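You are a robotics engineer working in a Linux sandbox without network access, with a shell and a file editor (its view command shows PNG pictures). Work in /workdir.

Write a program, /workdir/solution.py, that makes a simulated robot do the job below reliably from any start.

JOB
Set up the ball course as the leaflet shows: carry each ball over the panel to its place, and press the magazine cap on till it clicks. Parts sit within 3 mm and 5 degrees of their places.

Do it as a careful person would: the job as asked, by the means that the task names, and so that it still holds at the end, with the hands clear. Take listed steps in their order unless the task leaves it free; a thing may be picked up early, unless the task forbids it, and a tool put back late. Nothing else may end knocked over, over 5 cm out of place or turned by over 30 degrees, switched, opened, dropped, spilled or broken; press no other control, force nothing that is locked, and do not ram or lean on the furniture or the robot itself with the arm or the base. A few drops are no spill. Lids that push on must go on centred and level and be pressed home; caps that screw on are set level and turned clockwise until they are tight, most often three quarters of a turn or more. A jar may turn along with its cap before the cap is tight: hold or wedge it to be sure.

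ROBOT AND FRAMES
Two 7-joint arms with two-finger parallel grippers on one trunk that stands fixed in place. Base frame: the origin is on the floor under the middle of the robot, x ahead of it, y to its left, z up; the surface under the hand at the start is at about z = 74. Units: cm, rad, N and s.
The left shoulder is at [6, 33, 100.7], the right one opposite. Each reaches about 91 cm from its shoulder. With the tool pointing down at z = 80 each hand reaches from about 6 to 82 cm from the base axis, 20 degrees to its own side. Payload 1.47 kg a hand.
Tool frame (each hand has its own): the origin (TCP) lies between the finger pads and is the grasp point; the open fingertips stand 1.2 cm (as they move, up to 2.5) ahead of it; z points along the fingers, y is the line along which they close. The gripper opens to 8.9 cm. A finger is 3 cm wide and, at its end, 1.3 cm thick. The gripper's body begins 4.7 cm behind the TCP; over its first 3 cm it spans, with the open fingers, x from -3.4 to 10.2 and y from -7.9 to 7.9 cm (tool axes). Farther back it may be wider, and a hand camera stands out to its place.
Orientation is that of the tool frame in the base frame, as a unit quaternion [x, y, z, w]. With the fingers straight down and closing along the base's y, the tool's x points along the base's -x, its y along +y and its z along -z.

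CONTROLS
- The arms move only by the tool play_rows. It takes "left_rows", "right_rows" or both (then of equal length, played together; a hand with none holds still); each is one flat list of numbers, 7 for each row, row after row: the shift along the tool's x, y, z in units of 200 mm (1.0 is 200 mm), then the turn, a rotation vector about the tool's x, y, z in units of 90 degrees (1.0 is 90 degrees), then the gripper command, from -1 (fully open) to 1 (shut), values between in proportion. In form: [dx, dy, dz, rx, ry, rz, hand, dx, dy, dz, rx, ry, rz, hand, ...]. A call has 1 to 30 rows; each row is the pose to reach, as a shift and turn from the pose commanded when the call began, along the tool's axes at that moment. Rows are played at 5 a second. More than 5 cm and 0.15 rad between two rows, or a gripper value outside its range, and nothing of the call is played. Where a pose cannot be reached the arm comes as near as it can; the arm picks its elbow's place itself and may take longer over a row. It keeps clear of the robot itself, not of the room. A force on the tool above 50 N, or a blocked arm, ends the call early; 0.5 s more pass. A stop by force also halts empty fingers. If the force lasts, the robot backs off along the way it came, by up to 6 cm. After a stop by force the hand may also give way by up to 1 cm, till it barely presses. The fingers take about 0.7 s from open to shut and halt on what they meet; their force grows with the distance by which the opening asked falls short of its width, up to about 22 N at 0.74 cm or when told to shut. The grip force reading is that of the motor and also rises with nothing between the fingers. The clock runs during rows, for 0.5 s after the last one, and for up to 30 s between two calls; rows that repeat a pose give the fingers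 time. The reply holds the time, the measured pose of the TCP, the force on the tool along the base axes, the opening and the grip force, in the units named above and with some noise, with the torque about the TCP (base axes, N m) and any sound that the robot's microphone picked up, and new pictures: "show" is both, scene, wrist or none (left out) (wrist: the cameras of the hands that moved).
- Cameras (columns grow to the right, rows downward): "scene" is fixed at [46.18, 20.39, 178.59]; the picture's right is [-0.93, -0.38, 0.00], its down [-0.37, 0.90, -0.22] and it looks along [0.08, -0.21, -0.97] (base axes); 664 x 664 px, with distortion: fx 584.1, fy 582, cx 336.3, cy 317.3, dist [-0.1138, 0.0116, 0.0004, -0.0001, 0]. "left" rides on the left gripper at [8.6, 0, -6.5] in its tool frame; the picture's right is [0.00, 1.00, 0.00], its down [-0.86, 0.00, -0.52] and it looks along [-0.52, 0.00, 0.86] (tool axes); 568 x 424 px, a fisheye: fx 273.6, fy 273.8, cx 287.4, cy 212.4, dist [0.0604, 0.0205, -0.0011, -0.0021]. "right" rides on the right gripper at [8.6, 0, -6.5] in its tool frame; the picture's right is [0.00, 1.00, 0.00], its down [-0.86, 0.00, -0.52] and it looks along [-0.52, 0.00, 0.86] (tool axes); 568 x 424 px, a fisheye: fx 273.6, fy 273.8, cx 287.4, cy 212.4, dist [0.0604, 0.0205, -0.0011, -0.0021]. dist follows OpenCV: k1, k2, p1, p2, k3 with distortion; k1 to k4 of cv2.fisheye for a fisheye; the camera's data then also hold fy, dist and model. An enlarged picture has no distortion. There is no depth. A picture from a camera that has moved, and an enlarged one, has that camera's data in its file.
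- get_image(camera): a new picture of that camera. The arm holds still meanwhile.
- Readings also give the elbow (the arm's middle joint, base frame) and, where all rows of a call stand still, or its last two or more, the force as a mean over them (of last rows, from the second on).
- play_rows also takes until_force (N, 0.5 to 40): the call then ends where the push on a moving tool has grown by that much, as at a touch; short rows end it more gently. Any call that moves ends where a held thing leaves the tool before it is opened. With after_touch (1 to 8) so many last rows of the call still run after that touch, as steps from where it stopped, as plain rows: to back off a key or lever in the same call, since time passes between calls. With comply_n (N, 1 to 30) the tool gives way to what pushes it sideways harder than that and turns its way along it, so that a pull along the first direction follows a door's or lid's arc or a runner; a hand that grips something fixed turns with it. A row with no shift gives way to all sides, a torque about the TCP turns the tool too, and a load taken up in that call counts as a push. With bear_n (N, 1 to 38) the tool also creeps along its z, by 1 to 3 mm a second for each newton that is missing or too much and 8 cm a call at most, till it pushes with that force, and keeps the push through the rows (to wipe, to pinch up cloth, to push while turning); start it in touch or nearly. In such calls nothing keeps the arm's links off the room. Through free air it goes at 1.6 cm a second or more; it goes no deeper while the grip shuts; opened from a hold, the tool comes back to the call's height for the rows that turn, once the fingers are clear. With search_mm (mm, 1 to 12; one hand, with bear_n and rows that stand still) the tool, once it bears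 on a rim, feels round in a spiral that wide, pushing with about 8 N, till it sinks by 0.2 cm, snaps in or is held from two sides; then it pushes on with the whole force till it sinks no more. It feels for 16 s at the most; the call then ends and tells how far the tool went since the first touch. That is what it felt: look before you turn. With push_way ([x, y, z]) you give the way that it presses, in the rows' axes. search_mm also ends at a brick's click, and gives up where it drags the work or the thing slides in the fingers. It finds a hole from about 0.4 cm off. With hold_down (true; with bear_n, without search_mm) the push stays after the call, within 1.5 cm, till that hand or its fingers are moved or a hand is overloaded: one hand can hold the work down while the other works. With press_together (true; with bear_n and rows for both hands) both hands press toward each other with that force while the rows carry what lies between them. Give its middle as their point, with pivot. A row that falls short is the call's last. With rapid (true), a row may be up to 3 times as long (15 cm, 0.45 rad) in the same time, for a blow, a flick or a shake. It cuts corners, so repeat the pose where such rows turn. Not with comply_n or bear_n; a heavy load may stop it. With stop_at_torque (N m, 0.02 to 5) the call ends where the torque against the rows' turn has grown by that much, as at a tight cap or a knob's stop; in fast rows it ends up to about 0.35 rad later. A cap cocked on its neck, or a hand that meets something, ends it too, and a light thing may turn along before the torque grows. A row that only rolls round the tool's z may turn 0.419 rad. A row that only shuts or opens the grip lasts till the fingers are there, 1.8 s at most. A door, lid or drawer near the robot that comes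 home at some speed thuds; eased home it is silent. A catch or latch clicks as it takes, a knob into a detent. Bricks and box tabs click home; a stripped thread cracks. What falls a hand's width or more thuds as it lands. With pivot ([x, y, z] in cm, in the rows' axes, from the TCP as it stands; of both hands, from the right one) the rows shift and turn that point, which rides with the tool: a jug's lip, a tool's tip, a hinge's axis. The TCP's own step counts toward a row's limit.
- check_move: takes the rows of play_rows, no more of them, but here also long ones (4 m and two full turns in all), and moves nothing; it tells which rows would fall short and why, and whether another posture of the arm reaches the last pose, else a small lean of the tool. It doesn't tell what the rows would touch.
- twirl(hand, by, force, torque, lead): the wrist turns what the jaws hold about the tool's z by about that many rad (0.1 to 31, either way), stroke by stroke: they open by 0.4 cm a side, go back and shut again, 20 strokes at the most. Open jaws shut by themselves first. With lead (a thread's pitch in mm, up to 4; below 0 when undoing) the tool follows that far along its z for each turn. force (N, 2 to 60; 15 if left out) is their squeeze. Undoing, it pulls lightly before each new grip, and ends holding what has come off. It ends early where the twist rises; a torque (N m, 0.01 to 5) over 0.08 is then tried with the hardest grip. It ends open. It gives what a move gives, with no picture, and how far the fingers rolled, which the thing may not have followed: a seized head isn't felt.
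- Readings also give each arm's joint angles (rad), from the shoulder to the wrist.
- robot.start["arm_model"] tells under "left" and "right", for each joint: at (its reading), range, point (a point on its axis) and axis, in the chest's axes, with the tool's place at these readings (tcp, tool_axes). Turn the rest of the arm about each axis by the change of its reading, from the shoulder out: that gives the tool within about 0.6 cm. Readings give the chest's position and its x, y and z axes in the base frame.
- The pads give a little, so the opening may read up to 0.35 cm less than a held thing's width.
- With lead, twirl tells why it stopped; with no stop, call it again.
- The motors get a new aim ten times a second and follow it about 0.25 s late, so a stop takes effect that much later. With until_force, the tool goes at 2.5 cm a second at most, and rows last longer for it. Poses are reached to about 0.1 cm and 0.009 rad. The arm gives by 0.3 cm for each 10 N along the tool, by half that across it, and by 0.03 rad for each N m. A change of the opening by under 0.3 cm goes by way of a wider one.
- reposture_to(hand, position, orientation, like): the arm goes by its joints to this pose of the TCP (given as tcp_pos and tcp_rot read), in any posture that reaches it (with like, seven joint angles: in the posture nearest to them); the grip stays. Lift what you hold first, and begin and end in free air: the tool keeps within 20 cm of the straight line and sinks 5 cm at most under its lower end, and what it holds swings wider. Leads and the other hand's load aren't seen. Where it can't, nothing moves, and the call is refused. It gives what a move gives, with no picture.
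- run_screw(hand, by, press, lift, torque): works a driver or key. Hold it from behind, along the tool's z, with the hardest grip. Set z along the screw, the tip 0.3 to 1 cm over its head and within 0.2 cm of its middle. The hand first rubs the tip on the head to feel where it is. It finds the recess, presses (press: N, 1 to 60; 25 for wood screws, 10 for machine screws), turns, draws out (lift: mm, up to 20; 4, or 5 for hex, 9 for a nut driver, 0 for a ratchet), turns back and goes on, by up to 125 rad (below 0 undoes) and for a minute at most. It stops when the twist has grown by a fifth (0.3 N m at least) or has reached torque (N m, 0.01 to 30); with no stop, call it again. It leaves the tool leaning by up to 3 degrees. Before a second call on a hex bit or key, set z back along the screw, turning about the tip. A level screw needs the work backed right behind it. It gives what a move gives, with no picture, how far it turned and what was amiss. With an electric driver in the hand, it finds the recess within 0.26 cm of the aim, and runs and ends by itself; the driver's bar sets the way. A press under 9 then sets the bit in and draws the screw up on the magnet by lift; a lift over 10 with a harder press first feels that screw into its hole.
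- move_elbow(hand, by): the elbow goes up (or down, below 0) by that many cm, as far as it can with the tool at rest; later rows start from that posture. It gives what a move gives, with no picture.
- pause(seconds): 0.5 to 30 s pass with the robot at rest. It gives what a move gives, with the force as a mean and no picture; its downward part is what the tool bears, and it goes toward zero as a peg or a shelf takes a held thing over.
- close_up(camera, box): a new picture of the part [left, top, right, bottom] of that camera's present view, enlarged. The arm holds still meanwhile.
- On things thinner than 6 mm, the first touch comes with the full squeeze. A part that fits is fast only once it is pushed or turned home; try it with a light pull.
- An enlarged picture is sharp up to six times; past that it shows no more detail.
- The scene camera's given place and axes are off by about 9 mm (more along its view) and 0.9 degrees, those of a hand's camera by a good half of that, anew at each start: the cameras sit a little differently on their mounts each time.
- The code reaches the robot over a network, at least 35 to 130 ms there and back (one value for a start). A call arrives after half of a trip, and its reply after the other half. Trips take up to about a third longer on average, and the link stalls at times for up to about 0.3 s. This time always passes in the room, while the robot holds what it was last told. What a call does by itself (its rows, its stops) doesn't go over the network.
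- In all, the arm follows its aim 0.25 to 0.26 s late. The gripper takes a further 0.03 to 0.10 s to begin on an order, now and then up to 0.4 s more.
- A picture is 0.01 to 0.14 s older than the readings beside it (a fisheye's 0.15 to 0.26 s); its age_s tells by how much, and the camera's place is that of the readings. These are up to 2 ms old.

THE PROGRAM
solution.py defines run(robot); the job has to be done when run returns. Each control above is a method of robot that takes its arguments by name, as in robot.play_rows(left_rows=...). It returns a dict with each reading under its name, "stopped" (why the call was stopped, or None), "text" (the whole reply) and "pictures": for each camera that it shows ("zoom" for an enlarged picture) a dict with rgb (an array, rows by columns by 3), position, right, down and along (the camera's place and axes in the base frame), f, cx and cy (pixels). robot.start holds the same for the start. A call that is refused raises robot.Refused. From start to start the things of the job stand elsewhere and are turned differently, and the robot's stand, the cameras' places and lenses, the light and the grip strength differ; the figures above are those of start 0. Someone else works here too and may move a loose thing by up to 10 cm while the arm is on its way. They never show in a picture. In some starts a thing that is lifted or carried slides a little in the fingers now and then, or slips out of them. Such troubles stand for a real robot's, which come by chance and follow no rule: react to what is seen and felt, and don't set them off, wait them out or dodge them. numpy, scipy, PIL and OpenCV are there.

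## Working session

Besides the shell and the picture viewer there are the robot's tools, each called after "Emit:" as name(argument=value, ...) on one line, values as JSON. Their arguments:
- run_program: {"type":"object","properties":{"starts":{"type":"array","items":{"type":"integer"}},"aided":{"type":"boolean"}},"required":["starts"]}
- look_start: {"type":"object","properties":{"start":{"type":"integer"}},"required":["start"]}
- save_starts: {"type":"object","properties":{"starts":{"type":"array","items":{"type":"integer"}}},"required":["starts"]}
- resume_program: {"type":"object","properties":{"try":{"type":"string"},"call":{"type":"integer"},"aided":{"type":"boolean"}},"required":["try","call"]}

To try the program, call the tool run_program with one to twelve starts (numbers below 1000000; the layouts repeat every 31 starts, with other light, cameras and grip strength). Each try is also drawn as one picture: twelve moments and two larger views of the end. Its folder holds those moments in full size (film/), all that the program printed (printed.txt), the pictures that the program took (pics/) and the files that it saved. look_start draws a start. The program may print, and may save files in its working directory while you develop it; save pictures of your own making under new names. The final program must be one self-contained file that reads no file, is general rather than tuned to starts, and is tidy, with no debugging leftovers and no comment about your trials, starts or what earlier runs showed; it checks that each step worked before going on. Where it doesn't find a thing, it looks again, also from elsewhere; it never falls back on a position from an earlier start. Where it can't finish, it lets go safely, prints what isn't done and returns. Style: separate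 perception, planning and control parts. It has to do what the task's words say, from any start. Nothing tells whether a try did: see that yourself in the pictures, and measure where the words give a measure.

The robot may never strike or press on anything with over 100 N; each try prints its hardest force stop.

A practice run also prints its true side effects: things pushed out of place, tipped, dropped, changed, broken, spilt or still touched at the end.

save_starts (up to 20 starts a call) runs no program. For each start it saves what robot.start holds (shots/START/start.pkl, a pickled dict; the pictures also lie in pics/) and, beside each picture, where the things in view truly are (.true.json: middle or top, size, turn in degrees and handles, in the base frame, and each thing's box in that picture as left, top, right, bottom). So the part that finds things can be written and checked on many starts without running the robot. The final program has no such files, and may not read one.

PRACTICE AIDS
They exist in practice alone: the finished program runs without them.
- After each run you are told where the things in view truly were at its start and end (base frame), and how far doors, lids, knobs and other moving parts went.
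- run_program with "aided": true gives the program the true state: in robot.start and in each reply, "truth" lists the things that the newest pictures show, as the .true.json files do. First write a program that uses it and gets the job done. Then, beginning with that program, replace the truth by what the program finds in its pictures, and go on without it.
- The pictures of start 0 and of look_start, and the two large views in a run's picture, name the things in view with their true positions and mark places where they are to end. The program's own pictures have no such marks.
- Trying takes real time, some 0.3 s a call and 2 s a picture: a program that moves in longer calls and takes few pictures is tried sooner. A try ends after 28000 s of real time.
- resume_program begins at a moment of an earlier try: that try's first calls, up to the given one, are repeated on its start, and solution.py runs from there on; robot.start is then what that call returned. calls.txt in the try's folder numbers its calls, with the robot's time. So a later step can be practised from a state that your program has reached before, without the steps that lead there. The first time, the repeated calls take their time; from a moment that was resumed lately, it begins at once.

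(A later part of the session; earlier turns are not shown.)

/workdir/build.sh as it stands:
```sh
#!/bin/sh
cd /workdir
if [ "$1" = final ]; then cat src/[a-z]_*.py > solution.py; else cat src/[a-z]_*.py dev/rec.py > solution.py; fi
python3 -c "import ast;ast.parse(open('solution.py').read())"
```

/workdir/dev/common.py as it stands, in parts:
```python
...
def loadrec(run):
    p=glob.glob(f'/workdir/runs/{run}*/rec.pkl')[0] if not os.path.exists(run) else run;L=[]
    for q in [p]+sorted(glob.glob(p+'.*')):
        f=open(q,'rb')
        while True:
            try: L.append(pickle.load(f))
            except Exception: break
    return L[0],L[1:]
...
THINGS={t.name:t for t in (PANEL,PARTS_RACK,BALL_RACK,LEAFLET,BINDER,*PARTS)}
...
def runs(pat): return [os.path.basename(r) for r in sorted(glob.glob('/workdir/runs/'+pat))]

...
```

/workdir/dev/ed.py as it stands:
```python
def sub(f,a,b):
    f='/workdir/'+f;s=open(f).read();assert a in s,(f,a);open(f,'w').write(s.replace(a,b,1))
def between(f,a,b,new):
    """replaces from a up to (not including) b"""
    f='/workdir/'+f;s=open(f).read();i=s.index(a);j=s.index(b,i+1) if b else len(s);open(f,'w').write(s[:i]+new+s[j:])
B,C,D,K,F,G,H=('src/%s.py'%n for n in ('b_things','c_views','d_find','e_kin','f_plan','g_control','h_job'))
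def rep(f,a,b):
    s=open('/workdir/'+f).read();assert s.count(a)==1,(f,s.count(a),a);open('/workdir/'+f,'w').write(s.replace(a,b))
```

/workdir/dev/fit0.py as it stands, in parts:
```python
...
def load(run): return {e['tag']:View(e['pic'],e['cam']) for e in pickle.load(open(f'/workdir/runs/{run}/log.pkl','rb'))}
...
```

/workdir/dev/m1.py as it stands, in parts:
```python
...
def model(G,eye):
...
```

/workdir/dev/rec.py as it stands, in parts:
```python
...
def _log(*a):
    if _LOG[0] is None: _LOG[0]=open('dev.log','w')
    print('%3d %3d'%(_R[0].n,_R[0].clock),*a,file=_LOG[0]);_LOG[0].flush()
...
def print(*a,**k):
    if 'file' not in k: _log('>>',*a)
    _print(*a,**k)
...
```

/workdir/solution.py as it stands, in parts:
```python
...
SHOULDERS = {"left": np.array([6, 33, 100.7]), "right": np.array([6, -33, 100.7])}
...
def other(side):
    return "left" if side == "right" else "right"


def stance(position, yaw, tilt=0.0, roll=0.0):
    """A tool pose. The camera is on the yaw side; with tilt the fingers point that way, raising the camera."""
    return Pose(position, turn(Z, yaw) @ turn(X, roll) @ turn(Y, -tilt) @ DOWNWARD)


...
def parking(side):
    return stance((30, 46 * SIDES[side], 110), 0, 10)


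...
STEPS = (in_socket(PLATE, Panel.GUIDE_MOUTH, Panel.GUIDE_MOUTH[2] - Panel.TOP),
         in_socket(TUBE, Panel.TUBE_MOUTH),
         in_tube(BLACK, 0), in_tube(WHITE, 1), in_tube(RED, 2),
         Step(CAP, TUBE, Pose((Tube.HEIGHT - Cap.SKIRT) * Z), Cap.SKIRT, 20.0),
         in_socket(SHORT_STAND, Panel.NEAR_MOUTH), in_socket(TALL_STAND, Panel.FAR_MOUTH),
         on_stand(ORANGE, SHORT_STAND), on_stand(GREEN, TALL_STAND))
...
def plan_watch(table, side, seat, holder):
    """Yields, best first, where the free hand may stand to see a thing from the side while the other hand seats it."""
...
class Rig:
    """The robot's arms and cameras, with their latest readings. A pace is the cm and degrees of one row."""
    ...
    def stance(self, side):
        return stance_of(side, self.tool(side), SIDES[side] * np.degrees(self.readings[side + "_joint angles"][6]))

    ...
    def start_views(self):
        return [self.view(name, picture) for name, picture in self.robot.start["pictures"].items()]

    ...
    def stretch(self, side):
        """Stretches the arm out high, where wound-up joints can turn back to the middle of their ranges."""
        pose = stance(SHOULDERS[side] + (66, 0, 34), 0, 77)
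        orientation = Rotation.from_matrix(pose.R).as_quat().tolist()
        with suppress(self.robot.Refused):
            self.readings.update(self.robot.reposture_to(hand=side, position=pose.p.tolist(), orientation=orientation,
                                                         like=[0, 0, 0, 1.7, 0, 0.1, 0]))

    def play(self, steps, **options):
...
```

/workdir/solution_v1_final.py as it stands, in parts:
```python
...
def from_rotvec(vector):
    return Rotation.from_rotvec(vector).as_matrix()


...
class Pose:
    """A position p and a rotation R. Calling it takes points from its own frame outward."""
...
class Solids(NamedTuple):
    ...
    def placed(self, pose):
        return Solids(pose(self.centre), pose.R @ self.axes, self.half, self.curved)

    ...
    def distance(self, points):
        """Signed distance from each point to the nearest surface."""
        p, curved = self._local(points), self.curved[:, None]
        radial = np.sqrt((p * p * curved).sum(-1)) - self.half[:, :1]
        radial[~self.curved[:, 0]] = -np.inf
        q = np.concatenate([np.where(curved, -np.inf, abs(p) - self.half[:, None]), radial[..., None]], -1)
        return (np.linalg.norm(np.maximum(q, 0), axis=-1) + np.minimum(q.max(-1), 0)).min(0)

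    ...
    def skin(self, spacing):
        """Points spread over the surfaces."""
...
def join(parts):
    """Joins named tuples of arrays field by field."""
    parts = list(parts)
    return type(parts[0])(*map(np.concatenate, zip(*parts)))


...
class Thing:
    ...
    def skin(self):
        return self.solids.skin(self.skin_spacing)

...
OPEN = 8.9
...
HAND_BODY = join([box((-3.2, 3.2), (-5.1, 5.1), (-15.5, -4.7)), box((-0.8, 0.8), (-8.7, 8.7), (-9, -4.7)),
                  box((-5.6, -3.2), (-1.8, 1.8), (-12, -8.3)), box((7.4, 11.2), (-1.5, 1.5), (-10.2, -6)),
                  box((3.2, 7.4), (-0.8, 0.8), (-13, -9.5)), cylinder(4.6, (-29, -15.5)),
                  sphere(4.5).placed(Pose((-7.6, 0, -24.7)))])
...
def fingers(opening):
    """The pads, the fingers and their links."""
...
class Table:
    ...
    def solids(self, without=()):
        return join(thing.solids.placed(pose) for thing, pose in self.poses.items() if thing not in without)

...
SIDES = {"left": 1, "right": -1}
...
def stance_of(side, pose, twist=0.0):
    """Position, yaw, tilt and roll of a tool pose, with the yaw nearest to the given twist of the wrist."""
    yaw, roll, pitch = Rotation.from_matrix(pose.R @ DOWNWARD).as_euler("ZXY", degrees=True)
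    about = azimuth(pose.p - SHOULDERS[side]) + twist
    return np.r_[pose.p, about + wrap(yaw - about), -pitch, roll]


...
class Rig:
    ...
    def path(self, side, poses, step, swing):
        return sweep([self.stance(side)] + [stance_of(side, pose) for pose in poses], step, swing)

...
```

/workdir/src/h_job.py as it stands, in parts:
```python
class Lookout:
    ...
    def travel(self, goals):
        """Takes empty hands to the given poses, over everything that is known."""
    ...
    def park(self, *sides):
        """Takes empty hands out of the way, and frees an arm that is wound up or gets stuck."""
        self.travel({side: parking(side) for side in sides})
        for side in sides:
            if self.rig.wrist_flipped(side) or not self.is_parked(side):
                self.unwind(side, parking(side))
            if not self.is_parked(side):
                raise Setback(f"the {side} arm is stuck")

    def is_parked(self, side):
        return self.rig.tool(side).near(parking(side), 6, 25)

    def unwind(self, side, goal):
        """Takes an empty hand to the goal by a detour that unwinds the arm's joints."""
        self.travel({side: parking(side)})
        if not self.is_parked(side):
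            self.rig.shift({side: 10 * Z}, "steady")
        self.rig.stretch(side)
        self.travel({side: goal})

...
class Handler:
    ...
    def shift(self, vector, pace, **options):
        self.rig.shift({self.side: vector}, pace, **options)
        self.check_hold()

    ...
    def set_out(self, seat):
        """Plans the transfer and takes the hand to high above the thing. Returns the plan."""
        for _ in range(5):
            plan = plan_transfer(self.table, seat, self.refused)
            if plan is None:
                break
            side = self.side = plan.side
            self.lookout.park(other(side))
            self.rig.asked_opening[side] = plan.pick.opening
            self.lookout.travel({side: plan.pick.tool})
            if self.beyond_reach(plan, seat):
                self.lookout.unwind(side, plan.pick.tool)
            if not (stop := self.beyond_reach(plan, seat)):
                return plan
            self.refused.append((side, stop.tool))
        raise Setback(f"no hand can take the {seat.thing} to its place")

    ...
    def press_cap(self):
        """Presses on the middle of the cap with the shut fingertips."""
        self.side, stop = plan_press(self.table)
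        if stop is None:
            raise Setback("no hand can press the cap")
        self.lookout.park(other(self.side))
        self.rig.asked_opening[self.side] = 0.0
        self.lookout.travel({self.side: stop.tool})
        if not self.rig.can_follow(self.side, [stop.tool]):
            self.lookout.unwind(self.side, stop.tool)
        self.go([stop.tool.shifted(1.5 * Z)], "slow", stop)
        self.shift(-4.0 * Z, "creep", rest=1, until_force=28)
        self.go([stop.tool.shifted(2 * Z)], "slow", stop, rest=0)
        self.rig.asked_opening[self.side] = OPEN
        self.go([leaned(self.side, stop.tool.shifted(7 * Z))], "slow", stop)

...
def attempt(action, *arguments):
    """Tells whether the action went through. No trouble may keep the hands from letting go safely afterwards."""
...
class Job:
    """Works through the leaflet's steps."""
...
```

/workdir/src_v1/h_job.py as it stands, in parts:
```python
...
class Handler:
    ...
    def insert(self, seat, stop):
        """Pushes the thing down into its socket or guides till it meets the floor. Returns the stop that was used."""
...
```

View /workdir/v/a.png

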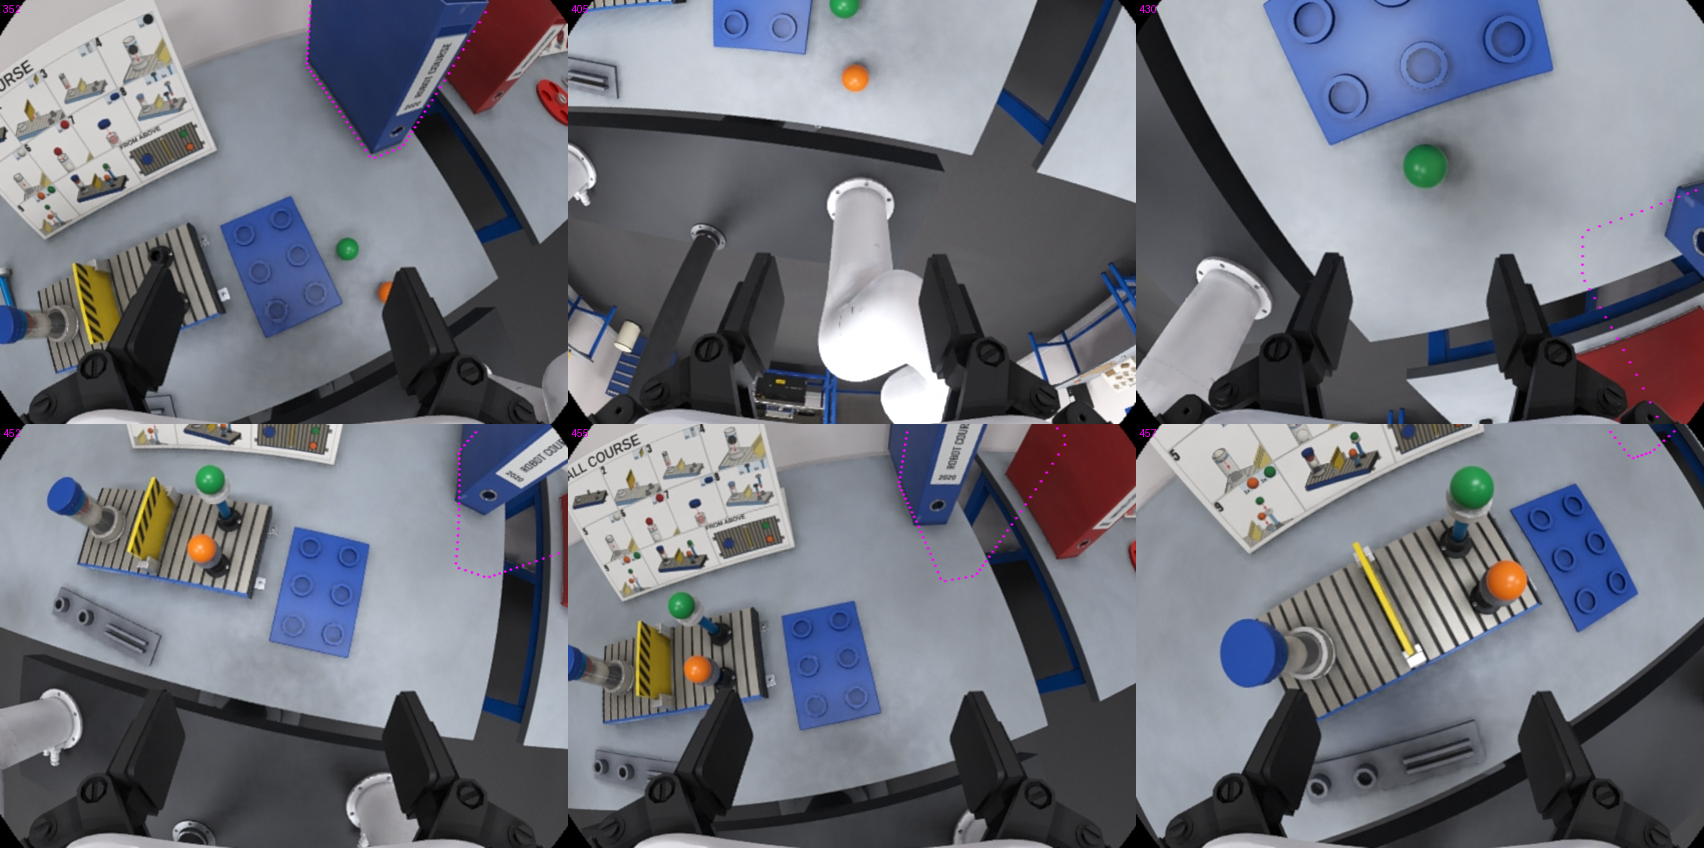

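```bash
cd /workdir/dev && cat > /tmp/a.py <<'EOF'
from common import *
start,L=loadrec('/workdir/runs/038_start265/rec.pkl')
L=[l for l in L if 'refused' not in l[2]]
for i,(n,k,r) in enumerate(L):
    if 340<=i<=366 and n in('play_rows','reposture_to'):
        t=Pose(r['right_tcp_pos'],Rotation.from_quat(r['right_tcp_rot']).as_matrix())
        print(i+1,n,r['clock'],[ (s,len(k[s+'_rows'])//7) for s in SIDES if s+'_rows' in k],stance_of('right',t).round(),np.array(r['right_joint angles']),r['right_elbow'],r['stopped'])
print(json.dumps(start['arm_model']['right'],default=lambda a:np.asarray(a).tolist()))
print(start['text'][-1500:])
EOF
python3 -c "import sys;sys.path.insert(0,'.');exec(open('/tmp/a.py').read())"
```

```text
341 play_rows 551.8 [('left', 30)] [ 30. -46. 110.  -0.  10.   0.] [-2.64  1.1   2.61  2.34 -0.5   1.64  0.12] [-13.76, -47.03, 118.13] None
342 play_rows 554.9 [('left', 12)] [ 30. -46. 110.  -0.  10.   0.] [-2.64  1.1   2.61  2.34 -0.5   1.64  0.12] [-13.76, -47.03, 118.13] None
344 play_rows 557.9 [('right', 11)] [ 44. -18.  93.  75.  71.  -0.] [-1.82  1.69  1.41  2.7  -0.94  0.56 -0.9 ] [3.62, -62.34, 96.67] None
347 play_rows 560.8 [('left', 4)] [ 44. -18.  93.  75.  71.  -0.] [-1.82  1.69  1.41  2.7  -0.94  0.56 -0.9 ] [3.68, -62.2, 96.4] None
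348 play_rows 563.1 [('left', 8)] [ 44. -18.  93.  75.  71.  -0.] [-1.82  1.69  1.41  2.7  -0.94  0.56 -0.9 ] [3.68, -62.2, 96.4] None
349 play_rows 564.7 [('left', 5)] [ 44. -18.  93.  75.  71.  -0.] [-1.82  1.69  1.41  2.7  -0.94  0.56 -0.9 ] [3.68, -62.2, 96.4] None
350 play_rows 567.0 [('left', 10)] [ 44. -18.  93.  75.  71.  -0.] [-1.82  1.69  1.41  2.7  -0.94  0.56 -0.9 ] [3.68, -62.2, 96.4] stopped in row 8 (left hand): the force on the tool changed by as much as was asked; the commanded pose now lies on the row's line, as far along as the tool got
353 play_rows 569.5 [('left', 2)] [ 44. -18.  93.  75.  71.  -0.] [-1.82  1.69  1.41  2.7  -0.94  0.56 -0.9 ] [3.68, -62.2, 96.4] None
354 play_rows 571.7 [('left', 8)] [ 44. -18.  93.  75.  71.  -0.] [-1.82  1.69  1.41  2.7  -0.94  0.56 -0.9 ] [3.68, -62.2, 96.4] None
357 play_rows 576.9 [('left', 9)] [ 44. -18.  93.  75.  71.  -0.] [-1.82  1.69  1.41  2.7  -0.94  0.55 -0.9 ] [3.52, -62.45, 96.39] None
358 play_rows 578.8 [('right', 12)] [ 39. -21.  92.  54.  45.  -0.] [-2.    1.61  1.73  2.91 -1.39  0.85 -0.05] [-1.55, -61.8, 100.39] None
360 play_rows 579.7 [('right', 8)] [ 39. -21.  92.  54.  45.   0.] [-2.    1.61  1.73  2.91 -1.39  0.85 -0.05] [-1.43, -61.63, 100.48] None
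361 play_rows 581.6 [('right', 6)] [ 39. -21. 102.  54.  45.   0.] [-1.87  1.6   2.13  2.77 -1.05  1.    0.  ] [1.64, -62.35, 102.98] None
362 reposture_to 585.2 [] [ 72. -33. 135.   0.  77.  -0.] [-0.56 -0.    0.56  1.71  0.02  0.09 -0.02] [11.21, -32.86, 130.01] None
363 play_rows 587.9 [('right', 10)] [ 30. -27.  91.  10. -10.  -0.] [-0.3  -0.68  0.49  2.7   0.3   1.25 -0.22] [-7.51, -26.36, 126.36] None
367 play_rows 593.2 [('right', 8)] [ 30. -28.  82.  10. -10.   0.] [-0.32 -0.44  0.58  2.86  0.33  0.86 -0.21] [-1.04, -27.38, 129.16] None
{"at": [1.45334, -0.34226, -0.86778, 2.02563, -0.26546, 1.35001, -2.46737], "range": [[-3.05433, 3.05433], [-2.02458, 2.05949], [-3.05433, 3.05433], [-0.05236, 3.15905], [-3.05433, 3.05433], [-1.65806, 3.10669], [-3.05433, 3.05433]], "point": [[6.0, -33.0, 0.0], [6.0, -33.0, 0.0], [4.85, -42.77, 27.6], [9.2, -40.06, 28.74], [37.85, -19.75, 28.54], [37.85, -19.75, 28.54], [43.78, -15.0, 18.84]], "axis": [[0.0, 0.0, 1.0], [-0.9931, 0.1173, 0.0], [-0.0394, -0.3333, 0.942], [-0.5579, 0.7895, 0.256], [0.762, 0.6095, -0.219], [-0.6246, 0.7809, 0.0001], [0.0, 0.0, -1.0]], "slides": [false, false, false, false, false, false, false], "tcp": [43.78, -15.0, 3.86], "tool_axes": [[-1.0, -0.0004, 0.0], [-0.0004, 1.0, 0.0], [0.0, 0.0, -1.0]]}
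clock: 0.0
left_tcp_pos: [43.95, 30.29, 102.8]
left_tcp_rot: [-0.001, 1.0, 0.0, 0.0]
left_ft_force: [-0.1, -0.1, 0.0]
left_torque: [0.03, 0.0, -0.03]
left_opening: 8.87
left_gripper_force: 0.0
left_joint angles: [1.239, -0.625, -0.915, 2.171, -0.489, 1.407, -2.625]
left_elbow: [5.03, 48.22, 126.19]
right_tcp_pos: [43.79, -14.99, 104.56]
right_tcp_rot: [0.0, 1.0, 0.0, 0.0]
right_ft_force: [-0.8, 0.4, -0.3]
right_torque: [-0.01, 0.01, -0.01]
right_opening: 8.9
right_gripper_force: 0.1
right_joint angles: [1.454, -0.342, -0.867, 2.026, -0.265, 1.351, -2.468]
right_elbow: [9.38, -40.16, 129.22]
chest position: [0.01, -0.01, 100.69]
chest axes: [[1.0, 0.0004, 0.0], [-0.0004, 1.0, 0.0], [0.0, 0.0, 1.0]]
```

```bash
cd /workdir/dev && cat > arm.py <<'EOF'
from common import *
def links(model,q):
    """joint points + tool pose in the base frame"""
    pts=np.array(model['point']+[model['tcp']],float);ax=np.array(model['axis'],float);R=np.array(model['tool_axes'],float).T
    for i in range(7):
        M=from_rotvec(ax[i]*(q[i]-model['at'][i]))
        pts[i+1:]=(pts[i+1:]-pts[i])@M.T+pts[i];ax[i+1:]=ax[i+1:]@M.T;R=M@R
    return pts+[0,0,100.7],Pose(pts[-1]+[0,0,100.7],R)
def arm_gap(model,q,solids):
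    p,t=links(model,q)
    line=np.vstack([np.linspace(p[i],p[i+1],8) for i in range(1,6)])
    hand=join([HAND_BODY,fingers(OPEN)]).placed(t).skin(2.5)
    return solids.distance(line).min()-6.5,solids.distance(hand).min()
EOF
cat > /tmp/a.py <<'EOF'
from arm import *
for run in runs('03[2458]_*'):
    start,L=loadrec(f'/workdir/runs/{run}/rec.pkl')
    L=[l for l in L if 'refused' not in l[2]]
    f=open(f'/workdir/runs/{run}/state.pkl','rb');d=pickle.load(f)
    try:
        while True: d=pickle.load(f)
    except Exception: pass
    tall=[THINGS[k].solids.placed(Pose(*v)) for k,v in d['poses'].items() if k in('binder','leaflet')]
    S=join(tall);prev=start;worst=(99,)
    for i,(n,k,r) in enumerate(L):
        if 'right_joint angles' not in r: continue
        if n=='reposture_to':
            s=k['hand'];a,b=np.array(prev[s+'_joint angles']),np.array(r[s+'_joint angles'])
            G=np.array([arm_gap(start['arm_model'][s],a+(b-a)*u,S) for u in np.linspace(0,1,25)])
            low=min(links(start['arm_model'][s],a+(b-a)*u)[1].p[2] for u in np.linspace(0,1,25))
            print('   ',run,i,s,np.array(prev[s+'_tcp_pos']).round(),a,'%.1fs'%(r['clock']-prev['clock']),G.min(0).round(1),'low',round(low),r['stopped'])
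        for s in SIDES:
            g=arm_gap(start['arm_model'][s],r[s+'_joint angles'],S)
            if g[0]<worst[0]: worst=(round(g[0],1),s,i,np.array(r[s+'_tcp_pos']).round())
        prev=r
    print(run,len(tall),worst,flush=True)
EOF
python3 -c "import sys;sys.path.insert(0,'.');exec(open('/tmp/a.py').read())"
```

```text
032_start186 2 (np.float64(9.2), 'right', 244, array([ 61., -45.,  90.]))
032_start190 2 (np.float64(7.4), 'right', 145, array([ 72., -40.,  90.]))
032_start194 2 (np.float64(7.2), 'right', 259, array([ 70., -16.,  77.]))
    032_start196 237 right [ 30. -46. 110.] [ 0.99 -1.36 -0.58  2.27 -0.75  1.93  0.46] 2.8s [30.9 28.9] low 110 None
032_start196 2 (np.float64(8.6), 'right', 83, array([ 62., -35.,  90.]))
032_start200 2 (np.float64(6.2), 'right', 151, array([ 62., -38.,  91.]))
032_start201 2 (np.float64(7.8), 'right', 208, array([ 61., -28.,  91.]))
032_start203 2 (np.float64(6.7), 'right', 295, array([ 41., -19.,  92.]))
    032_start208 58 right [ 30. -46. 110.] [ 1.75  0.38 -2.6   1.96 -2.81 -1.4   2.23] 3.9s [15.7  8. ] low 109 None
    032_start208 121 left [ 30.  46. 110.] [ 1.43 -1.61 -0.46  2.22 -0.9   2.28  0.75] 3.3s [39.8 34.5] low 110 None
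    032_start208 246 left [ 30.  46. 110.] [-0.68 -0.83  0.06  2.37  0.15  1.46 -0.65] 2.3s [39.8 32.2] low 110 None
    032_start208 254 left [ 30.  46. 109.] [ 0.   -0.9  -0.35  2.37 -0.22  1.47 -0.24] 2.3s [39.7 33.1] low 109 None
    032_start208 354 left [ 30.  46. 110.] [-0.72 -0.83  0.08  2.37  0.17  1.46 -0.67] 2.3s [39.7 32. ] low 110 None
032_start208 2 (np.float64(7.6), 'left', 191, array([62.,  4., 77.]))
032_start210 2 (np.float64(9.0), 'right', 365, array([ 53., -33.,  92.]))
032_start211 2 (np.float64(6.9), 'right', 287, array([ 71., -40.,  90.]))
032_start213 2 (np.float64(6.3), 'right', 201, array([ 52., -29.,  93.]))
032_start214 2 (np.float64(6.7), 'left', 253, array([61.,  6., 94.]))
034_start218 2 (np.float64(9.1), 'right', 274, array([ 54., -37.,  91.]))
    034_start219 240 right [ 30. -46. 110.] [ 2.09  0.87 -2.87  2.35  0.34  1.52 -0.86] 4.0s [ 7.2 -0.3] low 99 None
034_start219 2 (np.float64(5.4), 'right', 236, array([ 64., -37.,  90.]))
034_start220 2 (np.float64(8.5), 'right', 215, array([ 54., -28.,  93.]))
034_start222 2 (np.float64(7.9), 'right', 249, array([ 62., -44.,  80.]))
034_start223 2 (np.float64(6.6), 'right', 240, array([ 47., -34.,  92.]))
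034_start224 2 (np.float64(9.3), 'right', 244, array([ 54., -37.,  91.]))
034_start226 2 (np.float64(7.5), 'left', 217, array([66., 12., 94.]))
034_start228 2 (np.float64(5.5), 'right', 115, array([ 65., -35.,  81.]))
034_start229 2 (np.float64(11.0), 'right', 122, array([ 65., -30.,  78.]))
    034_start230 171 right [ 30. -46. 110.] [ 1.22 -1.5  -0.53  2.24 -0.84  2.1   0.6 ] 3.1s [40.8 37. ] low 110 None
034_start230 2 (np.float64(10.1), 'right', 310, array([ 64., -50.,  91.]))
034_start233 2 (np.float64(8.6), 'right', 210, array([ 54., -33.,  93.]))
034_start234 2 (np.float64(6.4), 'right', 192, array([ 42., -19.,  92.]))
035_start235 2 (np.float64(9.0), 'right', 248, array([ 58., -52.,  91.]))
035_start236 2 (np.float64(5.0), 'right', 133, array([ 59., -38.,  77.]))
035_start237 2 (np.float64(8.8), 'left', 166, array([69.,  9., 77.]))
035_start238 2 (np.float64(8.8), 'left', 60, array([84., 35., 85.]))
    035_start239 54 right [ 30. -46. 110.] [-1.18 -0.34  0.42  1.95 -2.89 -1.39  2.33] 4.0s [24.3 14.6] low 110 None
    035_start239 113 left [ 30.  46. 110.] [ 1.41 -1.61 -0.47  2.23 -0.89  2.27  0.75] 3.1s [39.7 34.4] low 110 None
035_start239 2 (np.float64(3.1), 'right', 283, array([ 54., -40.,  91.]))
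035_start240 2 (np.float64(7.5), 'right', 90, array([ 70., -29.,  78.]))
    035_start242 279 right [ 30. -46. 110.] [ 2.11  0.86 -2.88  2.35  0.33  1.51 -0.85] 4.0s [14.4  5.3] low 101 None
035_start242 2 (np.float64(6.7), 'right', 280, array([ 71., -41.,  91.]))
035_start243 2 (np.float64(9.5), 'right', 240, array([ 63., -34.,  77.]))
035_start246 2 (np.float64(7.0), 'right', 163, array([ 66., -23.,  77.]))
035_start247 2 (np.float64(9.1), 'right', 36, array([ 66., -18.,  93.]))
035_start248 2 (np.float64(9.3), 'right', 261, array([ 61., -44.,  81.]))
035_start252 2 (np.float64(7.3), 'right', 149, array([ 72., -40.,  90.]))
    038_start265 361 right [ 39. -21. 102.] [-1.87  1.6   2.13  2.77 -1.05  1.    0.  ] 3.6s [-2.6 -2.4] low 86 None
038_start265 2 (np.float64(6.6), 'right', 190, array([ 41., -19.,  93.]))
```

```bash
cd /workdir/dev && cat > /tmp/e.py <<'EOF'
from ed import *
rep(H,'''    def is_parked(self, side):''','''    def make_way(self, side):
        """Parks the other hand, and this one too if it has been watching, as only that way back has been checked."""
        self.park(*(hand for hand in SIDES if hand != side or hand == self.watcher))

    def is_parked(self, side):''')
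rep(H,'''        if not self.is_parked(side):
            self.rig.shift({side: 10 * Z}, "steady")
        self.rig.stretch(side)
''','''        self.rig.stretch(side)
''')
rep(H,'''            side = self.side = plan.side
            self.lookout.park(other(side))
''','''            side = self.side = plan.side
            self.lookout.make_way(side)
''')
rep(H,'''        self.lookout.park(other(self.side))
        self.rig.asked_opening[self.side] = 0.0''','''        self.lookout.make_way(self.side)
        self.rig.asked_opening[self.side] = 0.0''')
rep(G,'''        """Stretches the arm out high, where wound-up joints can turn back to the middle of their ranges."""
        pose = stance(SHOULDERS[side] + (66, 0, 34), 0, 77)
''','''        """Stretches the arm out high, where wound-up joints can turn back to the middle of their ranges.

        A move by joints swings the hand about, so it first rises well above all that stands on the table.
        """
        pose = stance(SHOULDERS[side] + (66, 0, 34), 0, 77)
        self.shift({side: (pose.p[2] - 5 - self.tool(side).p[2]) * Z}, "steady")
''')
EOF
python3 -c "import sys;sys.path.insert(0,'.');exec(open('/tmp/e.py').read())"
cat > unw.py <<'EOF'

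# ---- practice harness: unwinds from the postures that watching leaves ----
_rp=Rig.stretch
def _work(self):
    rig,L,table=self.rig,self.lookout,self.table
    real=rig.robot
    class Spy:
        Refused=real.Refused;start=real.start
        def __getattr__(s,n):
            if n!='reposture_to': return getattr(real,n)
            def f(**k):
                h=k['hand'];t0=rig.readings['clock'];_log('>> FROM',h,np.array(rig.readings[h+'_tcp_pos']).round(),np.array(rig.readings[h+'_joint angles']))
                try: r=real.reposture_to(**k)
                except real.Refused as e: _log('>> REFUSED',str(e)[:200]);raise
                _log('>> TO',np.array(r[h+'_tcp_pos']).round(),'%.1f s'%(r['clock']-t0),r['stopped']);return r
            return f
    rig.robot=Spy()
    rng=np.random.default_rng(int(abs(rig.start_views()[0].pose.p[0])*100))
    for step in (STEPS[7],STEPS[6],STEPS[1],STEPS[0])*2:
        seat=step.seat(table)
        for side in ('right','left'):
            holder=stance(seat.pose.p+10*Z,rng.uniform(-60,60))
            tools=list(itertools.islice(plan_watch(table,side,seat,holder),4))
            if not tools: continue
            tool=tools[rng.integers(len(tools))]
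            L.travel({side:tool})
            L.travel({side:stance((rng.uniform(28,45),SIDES[side]*rng.uniform(15,35),95),rng.uniform(-90,90),-10)})
            attempt(L.unwind,side,parking(side))
            _log('>> PARKED',L.is_parked(side))
Job.work=_work
EOF
cd .. && cat src/[a-z]_*.py dev/rec.py dev/unw.py > solution.py && grep -n "park(other" src/h_job.py
```

```text
351:        self.lookout.park(other(side))
```

Emit:
run_program(starts=[17,22,48,53,2,25], aided=true)

```text
start 17: the program ran to its end; ended at 296 s after 120 calls; force stops 0; side effects: none; picture: runs/039_start17/film.png
truly, at the start (base frame, cm): magazine tube middle [60.5, 38.9, 80.1], turned -169.0 degrees; tall ball stand middle [38.2, 33.6, 79.4], turned -175.0 degrees; short ball stand middle [56.5, 24.1, 77.4], turned -146.0 degrees; hurdle plate middle [26.3, 18.5, 79.0], turned -100.0 degrees; practice ball middle [42.5, -4.6, 75.9], turned -117.0 degrees; practice ball middle [32.6, 1.5, 75.9], turned -95.0 degrees; practice ball middle [56.0, 3.7, 75.9], turned 96.0 degrees; practice ball middle [38.9, -24.6, 75.9], turned -141.0 degrees; practice ball middle [29.4, -27.6, 75.9], turned -98.0 degrees; magazine cap middle [49.3, 46.2, 74.9], turned -49.0 degrees; parts rack middle [27.5, 25.4, 75.3], turned -100.0 degrees; ball rack middle [41.5, -13.5, 74.5], turned -90.0 degrees; leaflet middle [74.9, 10.2, 87.3], turned -88.0 degrees
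truly, at the end (base frame, cm): magazine tube middle [60.5, 38.9, 80.1], turned -169.0 degrees; tall ball stand middle [38.2, 33.6, 79.4], turned -175.0 degrees; short ball stand middle [56.5, 24.1, 77.4], turned -146.0 degrees; hurdle plate middle [26.3, 18.5, 79.0], turned -100.0 degrees; practice ball middle [42.5, -4.6, 75.9], turned -117.0 degrees; practice ball middle [32.6, 1.5, 75.9], turned -95.0 degrees; practice ball middle [56.0, 3.7, 75.9], turned 96.0 degrees; practice ball middle [38.9, -24.6, 75.9], turned -141.0 degrees; practice ball middle [29.4, -27.6, 75.9], turned -98.0 degrees; magazine cap middle [49.3, 46.2, 74.9], turned -49.0 degrees; parts rack middle [27.5, 25.4, 75.3], turned -100.0 degrees; ring binder middle [67.5, -42.0, 89.9], turned -90.0 degrees
Not in place: hurdle plate, tube, black ball, white ball, red ball, cap, short stand, tall stand, orange ball, green ball
real 234 cpu 35

start 22: the program ran to its end; ended at 322 s after 120 calls; force stops 0; side effects: none; picture: runs/039_start22/film.png
truly, at the start (base frame, cm): magazine tube middle [62.0, 22.5, 80.1], turned 61.0 degrees; tall ball stand middle [47.3, 39.2, 79.4], turned 13.0 degrees; short ball stand middle [63.9, 13.4, 77.4], turned -23.0 degrees; hurdle plate middle [35.7, 10.2, 79.0], turned -100.0 degrees; practice ball middle [60.4, -6.3, 75.9], turned 99.0 degrees; practice ball middle [39.8, -0.4, 75.9], turned -167.0 degrees; practice ball middle [31.6, -6.0, 75.9], turned 148.0 degrees; practice ball middle [53.9, -39.9, 75.9], turned -135.0 degrees; practice ball middle [31.5, -13.3, 75.9], turned 116.0 degrees; magazine cap middle [62.3, 3.5, 74.9], turned 147.0 degrees; ball rack middle [46.5, -23.5, 74.5], turned -90.0 degrees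; parts rack middle [37.0, 17.1, 75.3], turned -100.0 degrees; leaflet middle [80.4, 14.5, 87.3], turned -89.0 degrees
truly, at the end (base frame, cm): magazine tube middle [62.0, 22.5, 80.1], turned 61.0 degrees; tall ball stand middle [47.3, 39.2, 79.4], turned 13.0 degrees; short ball stand middle [63.9, 13.4, 77.4], turned -23.0 degrees; hurdle plate middle [35.7, 10.2, 79.0], turned -100.0 degrees; practice ball middle [60.4, -6.3, 75.9], turned 99.0 degrees; practice ball middle [39.8, -0.4, 75.9], turned -167.0 degrees; practice ball middle [31.6, -6.0, 75.9], turned 148.0 degrees; practice ball middle [53.9, -39.9, 75.9], turned -135.0 degrees; practice ball middle [31.5, -13.3, 75.9], turned 116.0 degrees; magazine cap middle [62.3, 3.5, 74.9], turned 147.0 degrees
Not in place: hurdle plate, tube, black ball, white ball, red ball, cap, short stand, tall stand, orange ball, green ball
real 239 cpu 34

start 48: the program ran to its end; ended at 313 s after 120 calls; force stops 0; side effects: none; picture: runs/039_start48/film.png
truly, at the start (base frame, cm): magazine tube middle [60.5, 39.0, 80.1], turned -169.0 degrees; tall ball stand middle [38.2, 33.6, 79.4], turned -175.0 degrees; short ball stand middle [56.5, 24.1, 77.4], turned -146.0 degrees; hurdle plate middle [26.3, 18.5, 79.0], turned -100.0 degrees; practice ball middle [42.5, -4.6, 75.9], turned -117.0 degrees; practice ball middle [32.6, 1.5, 75.9], turned -95.0 degrees; practice ball middle [56.0, 3.7, 75.9], turned 96.0 degrees; practice ball middle [38.9, -24.5, 75.9], turned -141.0 degrees; practice ball middle [29.4, -27.6, 75.9], turned -98.0 degrees; magazine cap middle [49.3, 46.2, 74.9], turned -49.0 degrees; ball rack middle [41.5, -13.5, 74.5], turned -90.0 degrees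; parts rack middle [27.5, 25.4, 75.3], turned -100.0 degrees; leaflet middle [74.9, 10.2, 87.3], turned -88.0 degrees; ring binder middle [67.5, -42.0, 89.9], turned -90.0 degrees
truly, at the end (base frame, cm): magazine tube middle [60.5, 39.0, 80.1], turned -169.0 degrees; tall ball stand middle [38.2, 33.6, 79.4], turned -175.0 degrees; short ball stand middle [56.5, 24.1, 77.4], turned -146.0 degrees; hurdle plate middle [26.3, 18.5, 79.0], turned -100.0 degrees; practice ball middle [42.5, -4.6, 75.9], turned -117.0 degrees; practice ball middle [32.6, 1.5, 75.9], turned -95.0 degrees; practice ball middle [56.0, 3.7, 75.9], turned 96.0 degrees; practice ball middle [38.9, -24.5, 75.9], turned -141.0 degrees; practice ball middle [29.4, -27.6, 75.9], turned -98.0 degrees; magazine cap middle [49.3, 46.2, 74.9], turned -49.0 degrees; parts rack middle [27.5, 25.4, 75.3], turned -100.0 degrees; ring binder middle [67.5, -42.0, 89.9], turned -90.0 degrees
Not in place: hurdle plate, tube, black ball, white ball, red ball, cap, short stand, tall stand, orange ball, green ball
real 236 cpu 42

start 53: the program ran to its end; ended at 302 s after 118 calls; force stops 0; side effects: none; picture: runs/039_start53/film.png
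truly, at the start (base frame, cm): magazine tube middle [62.0, 22.5, 80.1], turned 61.0 degrees; tall ball stand middle [47.3, 39.2, 79.4], turned 13.0 degrees; short ball stand middle [64.0, 13.3, 77.4], turned -23.0 degrees; hurdle plate middle [35.7, 10.2, 79.0], turned -100.0 degrees; practice ball middle [60.4, -6.3, 75.9], turned 99.0 degrees; practice ball middle [39.8, -0.4, 75.9], turned -167.0 degrees; practice ball middle [31.6, -6.1, 75.9], turned 148.0 degrees; practice ball middle [53.9, -39.9, 75.9], turned -135.0 degrees; practice ball middle [31.5, -13.3, 75.9], turned 116.0 degrees; magazine cap middle [62.3, 3.5, 74.9], turned 147.0 degrees; ball rack middle [46.5, -23.5, 74.5], turned -90.0 degrees; parts rack middle [37.0, 17.1, 75.3], turned -100.0 degrees; leaflet middle [80.4, 14.4, 87.3], turned -89.0 degrees
truly, at the end (base frame, cm): magazine tube middle [62.0, 22.5, 80.1], turned 61.0 degrees; tall ball stand middle [47.3, 39.2, 79.4], turned 13.0 degrees; short ball stand middle [64.0, 13.3, 77.4], turned -23.0 degrees; hurdle plate middle [35.7, 10.2, 79.0], turned -100.0 degrees; practice ball middle [60.4, -6.3, 75.9], turned 99.0 degrees; practice ball middle [39.8, -0.4, 75.9], turned -167.0 degrees; practice ball middle [31.6, -6.1, 75.9], turned 148.0 degrees; practice ball middle [53.9, -39.9, 75.9], turned -135.0 degrees; practice ball middle [31.5, -13.3, 75.9], turned 116.0 degrees; magazine cap middle [62.3, 3.5, 74.9], turned 147.0 degrees
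Not in place: hurdle plate, tube, black ball, white ball, red ball, cap, short stand, tall stand, orange ball, green ball
real 198 cpu 34

start 2: the program ran to its end; ended at 312 s after 118 calls; force stops 0; side effects: none; picture: runs/039_start2/film.png
truly, at the start (base frame, cm): magazine tube middle [71.0, 35.7, 80.1], turned -48.0 degrees; tall ball stand middle [67.8, 23.3, 79.4], turned -71.0 degrees; short ball stand middle [36.5, -14.5, 77.4], turned 28.0 degrees; hurdle plate middle [47.1, 13.0, 79.0], turned -90.0 degrees; practice ball middle [79.6, -13.5, 75.9], turned -167.0 degrees; practice ball middle [50.2, -10.4, 75.9], turned 29.0 degrees; practice ball middle [42.2, -26.4, 75.9], turned 44.0 degrees; practice ball middle [56.4, -23.5, 76.4], turned 11.0 degrees; practice ball middle [64.0, -37.1, 75.9], turned 30.0 degrees; magazine cap middle [58.1, 36.2, 74.9], turned 90.0 degrees; parts rack middle [47.0, 20.0, 75.3], turned -90.0 degrees; ball rack middle [56.5, -23.5, 74.5], turned -90.0 degrees
truly, at the end (base frame, cm): magazine tube middle [71.0, 35.7, 80.1], turned -48.0 degrees; tall ball stand middle [67.8, 23.3, 79.4], turned -71.0 degrees; short ball stand middle [36.5, -14.5, 77.4], turned 28.0 degrees; hurdle plate middle [47.1, 13.0, 79.0], turned -90.0 degrees; practice ball middle [79.6, -13.5, 75.9], turned -167.0 degrees; practice ball middle [50.2, -10.4, 75.9], turned 29.0 degrees; practice ball middle [42.2, -26.4, 75.9], turned 44.0 degrees; practice ball middle [56.4, -23.5, 76.4], turned 11.0 degrees; practice ball middle [64.0, -37.1, 75.9], turned 30.0 degrees; magazine cap middle [58.1, 36.2, 74.9], turned 90.0 degrees
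Not in place: hurdle plate, tube, black ball, white ball, red ball, cap, short stand, tall stand, orange ball, green ball
real 238 cpu 38

start 25: the program ran to its end; ended at 320 s after 119 calls; force stops 0; side effects: none; picture: runs/039_start25/film.png
truly, at the start (base frame, cm): magazine tube middle [61.4, 35.7, 80.1], turned -121.0 degrees; tall ball stand middle [75.0, 15.7, 79.4], turned 57.0 degrees; short ball stand middle [48.7, -7.5, 77.4], turned -87.0 degrees; hurdle plate middle [53.0, 9.8, 79.0], turned -84.0 degrees; practice ball middle [47.8, -26.3, 75.9], turned 153.0 degrees; practice ball middle [79.5, -28.1, 75.9], turned -65.0 degrees; practice ball middle [48.3, -15.6, 75.9], turned -114.0 degrees; practice ball middle [46.6, -33.0, 75.9], turned -21.0 degrees; practice ball middle [71.2, -40.0, 75.9], turned 167.0 degrees; magazine cap middle [79.2, -2.8, 74.9], turned -178.0 degrees; ball rack middle [61.5, -28.5, 74.5], turned -90.0 degrees; parts rack middle [52.3, 16.8, 75.3], turned -84.0 degrees
truly, at the end (base frame, cm): magazine tube middle [61.4, 35.7, 80.1], turned -121.0 degrees; tall ball stand middle [75.0, 15.7, 79.4], turned 57.0 degrees; short ball stand middle [48.7, -7.5, 77.4], turned -87.0 degrees; hurdle plate middle [53.0, 9.8, 79.0], turned -84.0 degrees; practice ball middle [47.8, -26.3, 75.9], turned 153.0 degrees; practice ball middle [79.5, -28.1, 75.9], turned -65.0 degrees; practice ball middle [48.3, -15.6, 75.9], turned -114.0 degrees; practice ball middle [46.6, -33.0, 75.9], turned -21.0 degrees; practice ball middle [71.2, -40.0, 75.9], turned 167.0 degrees; magazine cap middle [79.2, -2.8, 74.9], turned -178.0 degrees
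Not in place: hurdle plate, tube, black ball, white ball, red ball, cap, short stand, tall stand, orange ball, green ball
real 224 cpu 59
```

```bash
cd /workdir && cat runs/039_*/dev.log | grep ">> FROM" | sed -E 's/.*FROM (left|right) (\[[^]]*\]).*/\1 \2/' | sort | uniq -c | sort -rn | head -20; cat runs/039_*/dev.log | grep -E ">> (TO|REFUSED|PARKED|Setback|CRASH)" | sed -E 's/^ *[0-9]+ +[0-9]+ //; s/[0-9.]+ s//' | sort | uniq -c; cat runs/039_*/dev.log | grep ">> FROM" | awk '{print}' | shuf -n 14 --random-source=solution.py
```

```text
     40 left [ 30.  46. 120.]
     30 right [ 30. -46. 120.]
     13 right [ 30. -46. 130.]
      5 right [ 30. -46. 118.]
      5 left [ 30.  46. 130.]
      1 left [ 30.  46. 129.]
      1 left [ 30.  46. 118.]
      1 left [ 27.  19. 130.]
     96 >> PARKED True
     48 >> TO [ 72.  33. 135.]  None
     48 >> TO [ 72. -33. 135.]  None
 86 213 >> FROM right [ 30. -46. 120.] [-0.69 -0.2   0.08  1.55 -3.03 -1.66  2.55]
118 291 >> FROM left [ 30.  46. 120.] [-1.03 -0.21  0.34  1.55 -2.96 -1.65  2.47]
 32  82 >> FROM left [ 30.  46. 130.] [-2.25  0.76  2.64  1.49 -0.5   2.13  0.17]
 92 243 >> FROM left [ 30.  46. 120.] [ 2.15  0.2  -2.84  1.55 -2.97 -1.65  2.47]
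 80 200 >> FROM left [ 30.  46. 120.] [ 2.23  0.2  -2.9   1.54 -2.98 -1.65  2.49]
 56 137 >> FROM left [ 27.  19. 130.] [-0.99 -1.11  0.3   1.74 -2.43 -1.44  2.96]
 68 174 >> FROM left [ 30.  46. 120.] [-0.89 -0.21  0.23  1.55 -2.98 -1.65  2.5 ]
 62 153 >> FROM right [ 30. -46. 120.] [ 2.21  0.21 -2.88  1.55 -2.98 -1.65  2.49]
116 296 >> FROM left [ 30.  46. 120.] [ 2.2   0.21 -2.88  1.55 -2.98 -1.65  2.49]
 94 250 >> FROM left [ 30.  46. 120.] [ 2.41  0.19 -3.03  1.54 -3.02 -1.65  2.54]
 57 151 >> FROM left [ 30.  46. 120.] [ 2.24  0.21 -2.9   1.55 -2.99 -1.65  2.5 ]
 68 168 >> FROM left [ 30.  46. 120.] [ 2.38  0.19 -3.    1.54 -3.01 -1.65  2.53]
110 289 >> FROM right [ 30. -46. 120.] [-1.05 -0.22  0.35  1.55 -2.96 -1.65  2.47]
 69 179 >> FROM left [ 30.  46. 120.] [ 2.31  0.2  -2.96  1.54 -3.   -1.65  2.52]
```

```bash
cd /workdir && ./build.sh && rm -rf runs/039_*/pics && df -h /workdir | tail -1
```

```text
/dev/vda        252G  8.5G   73G  11% /
```

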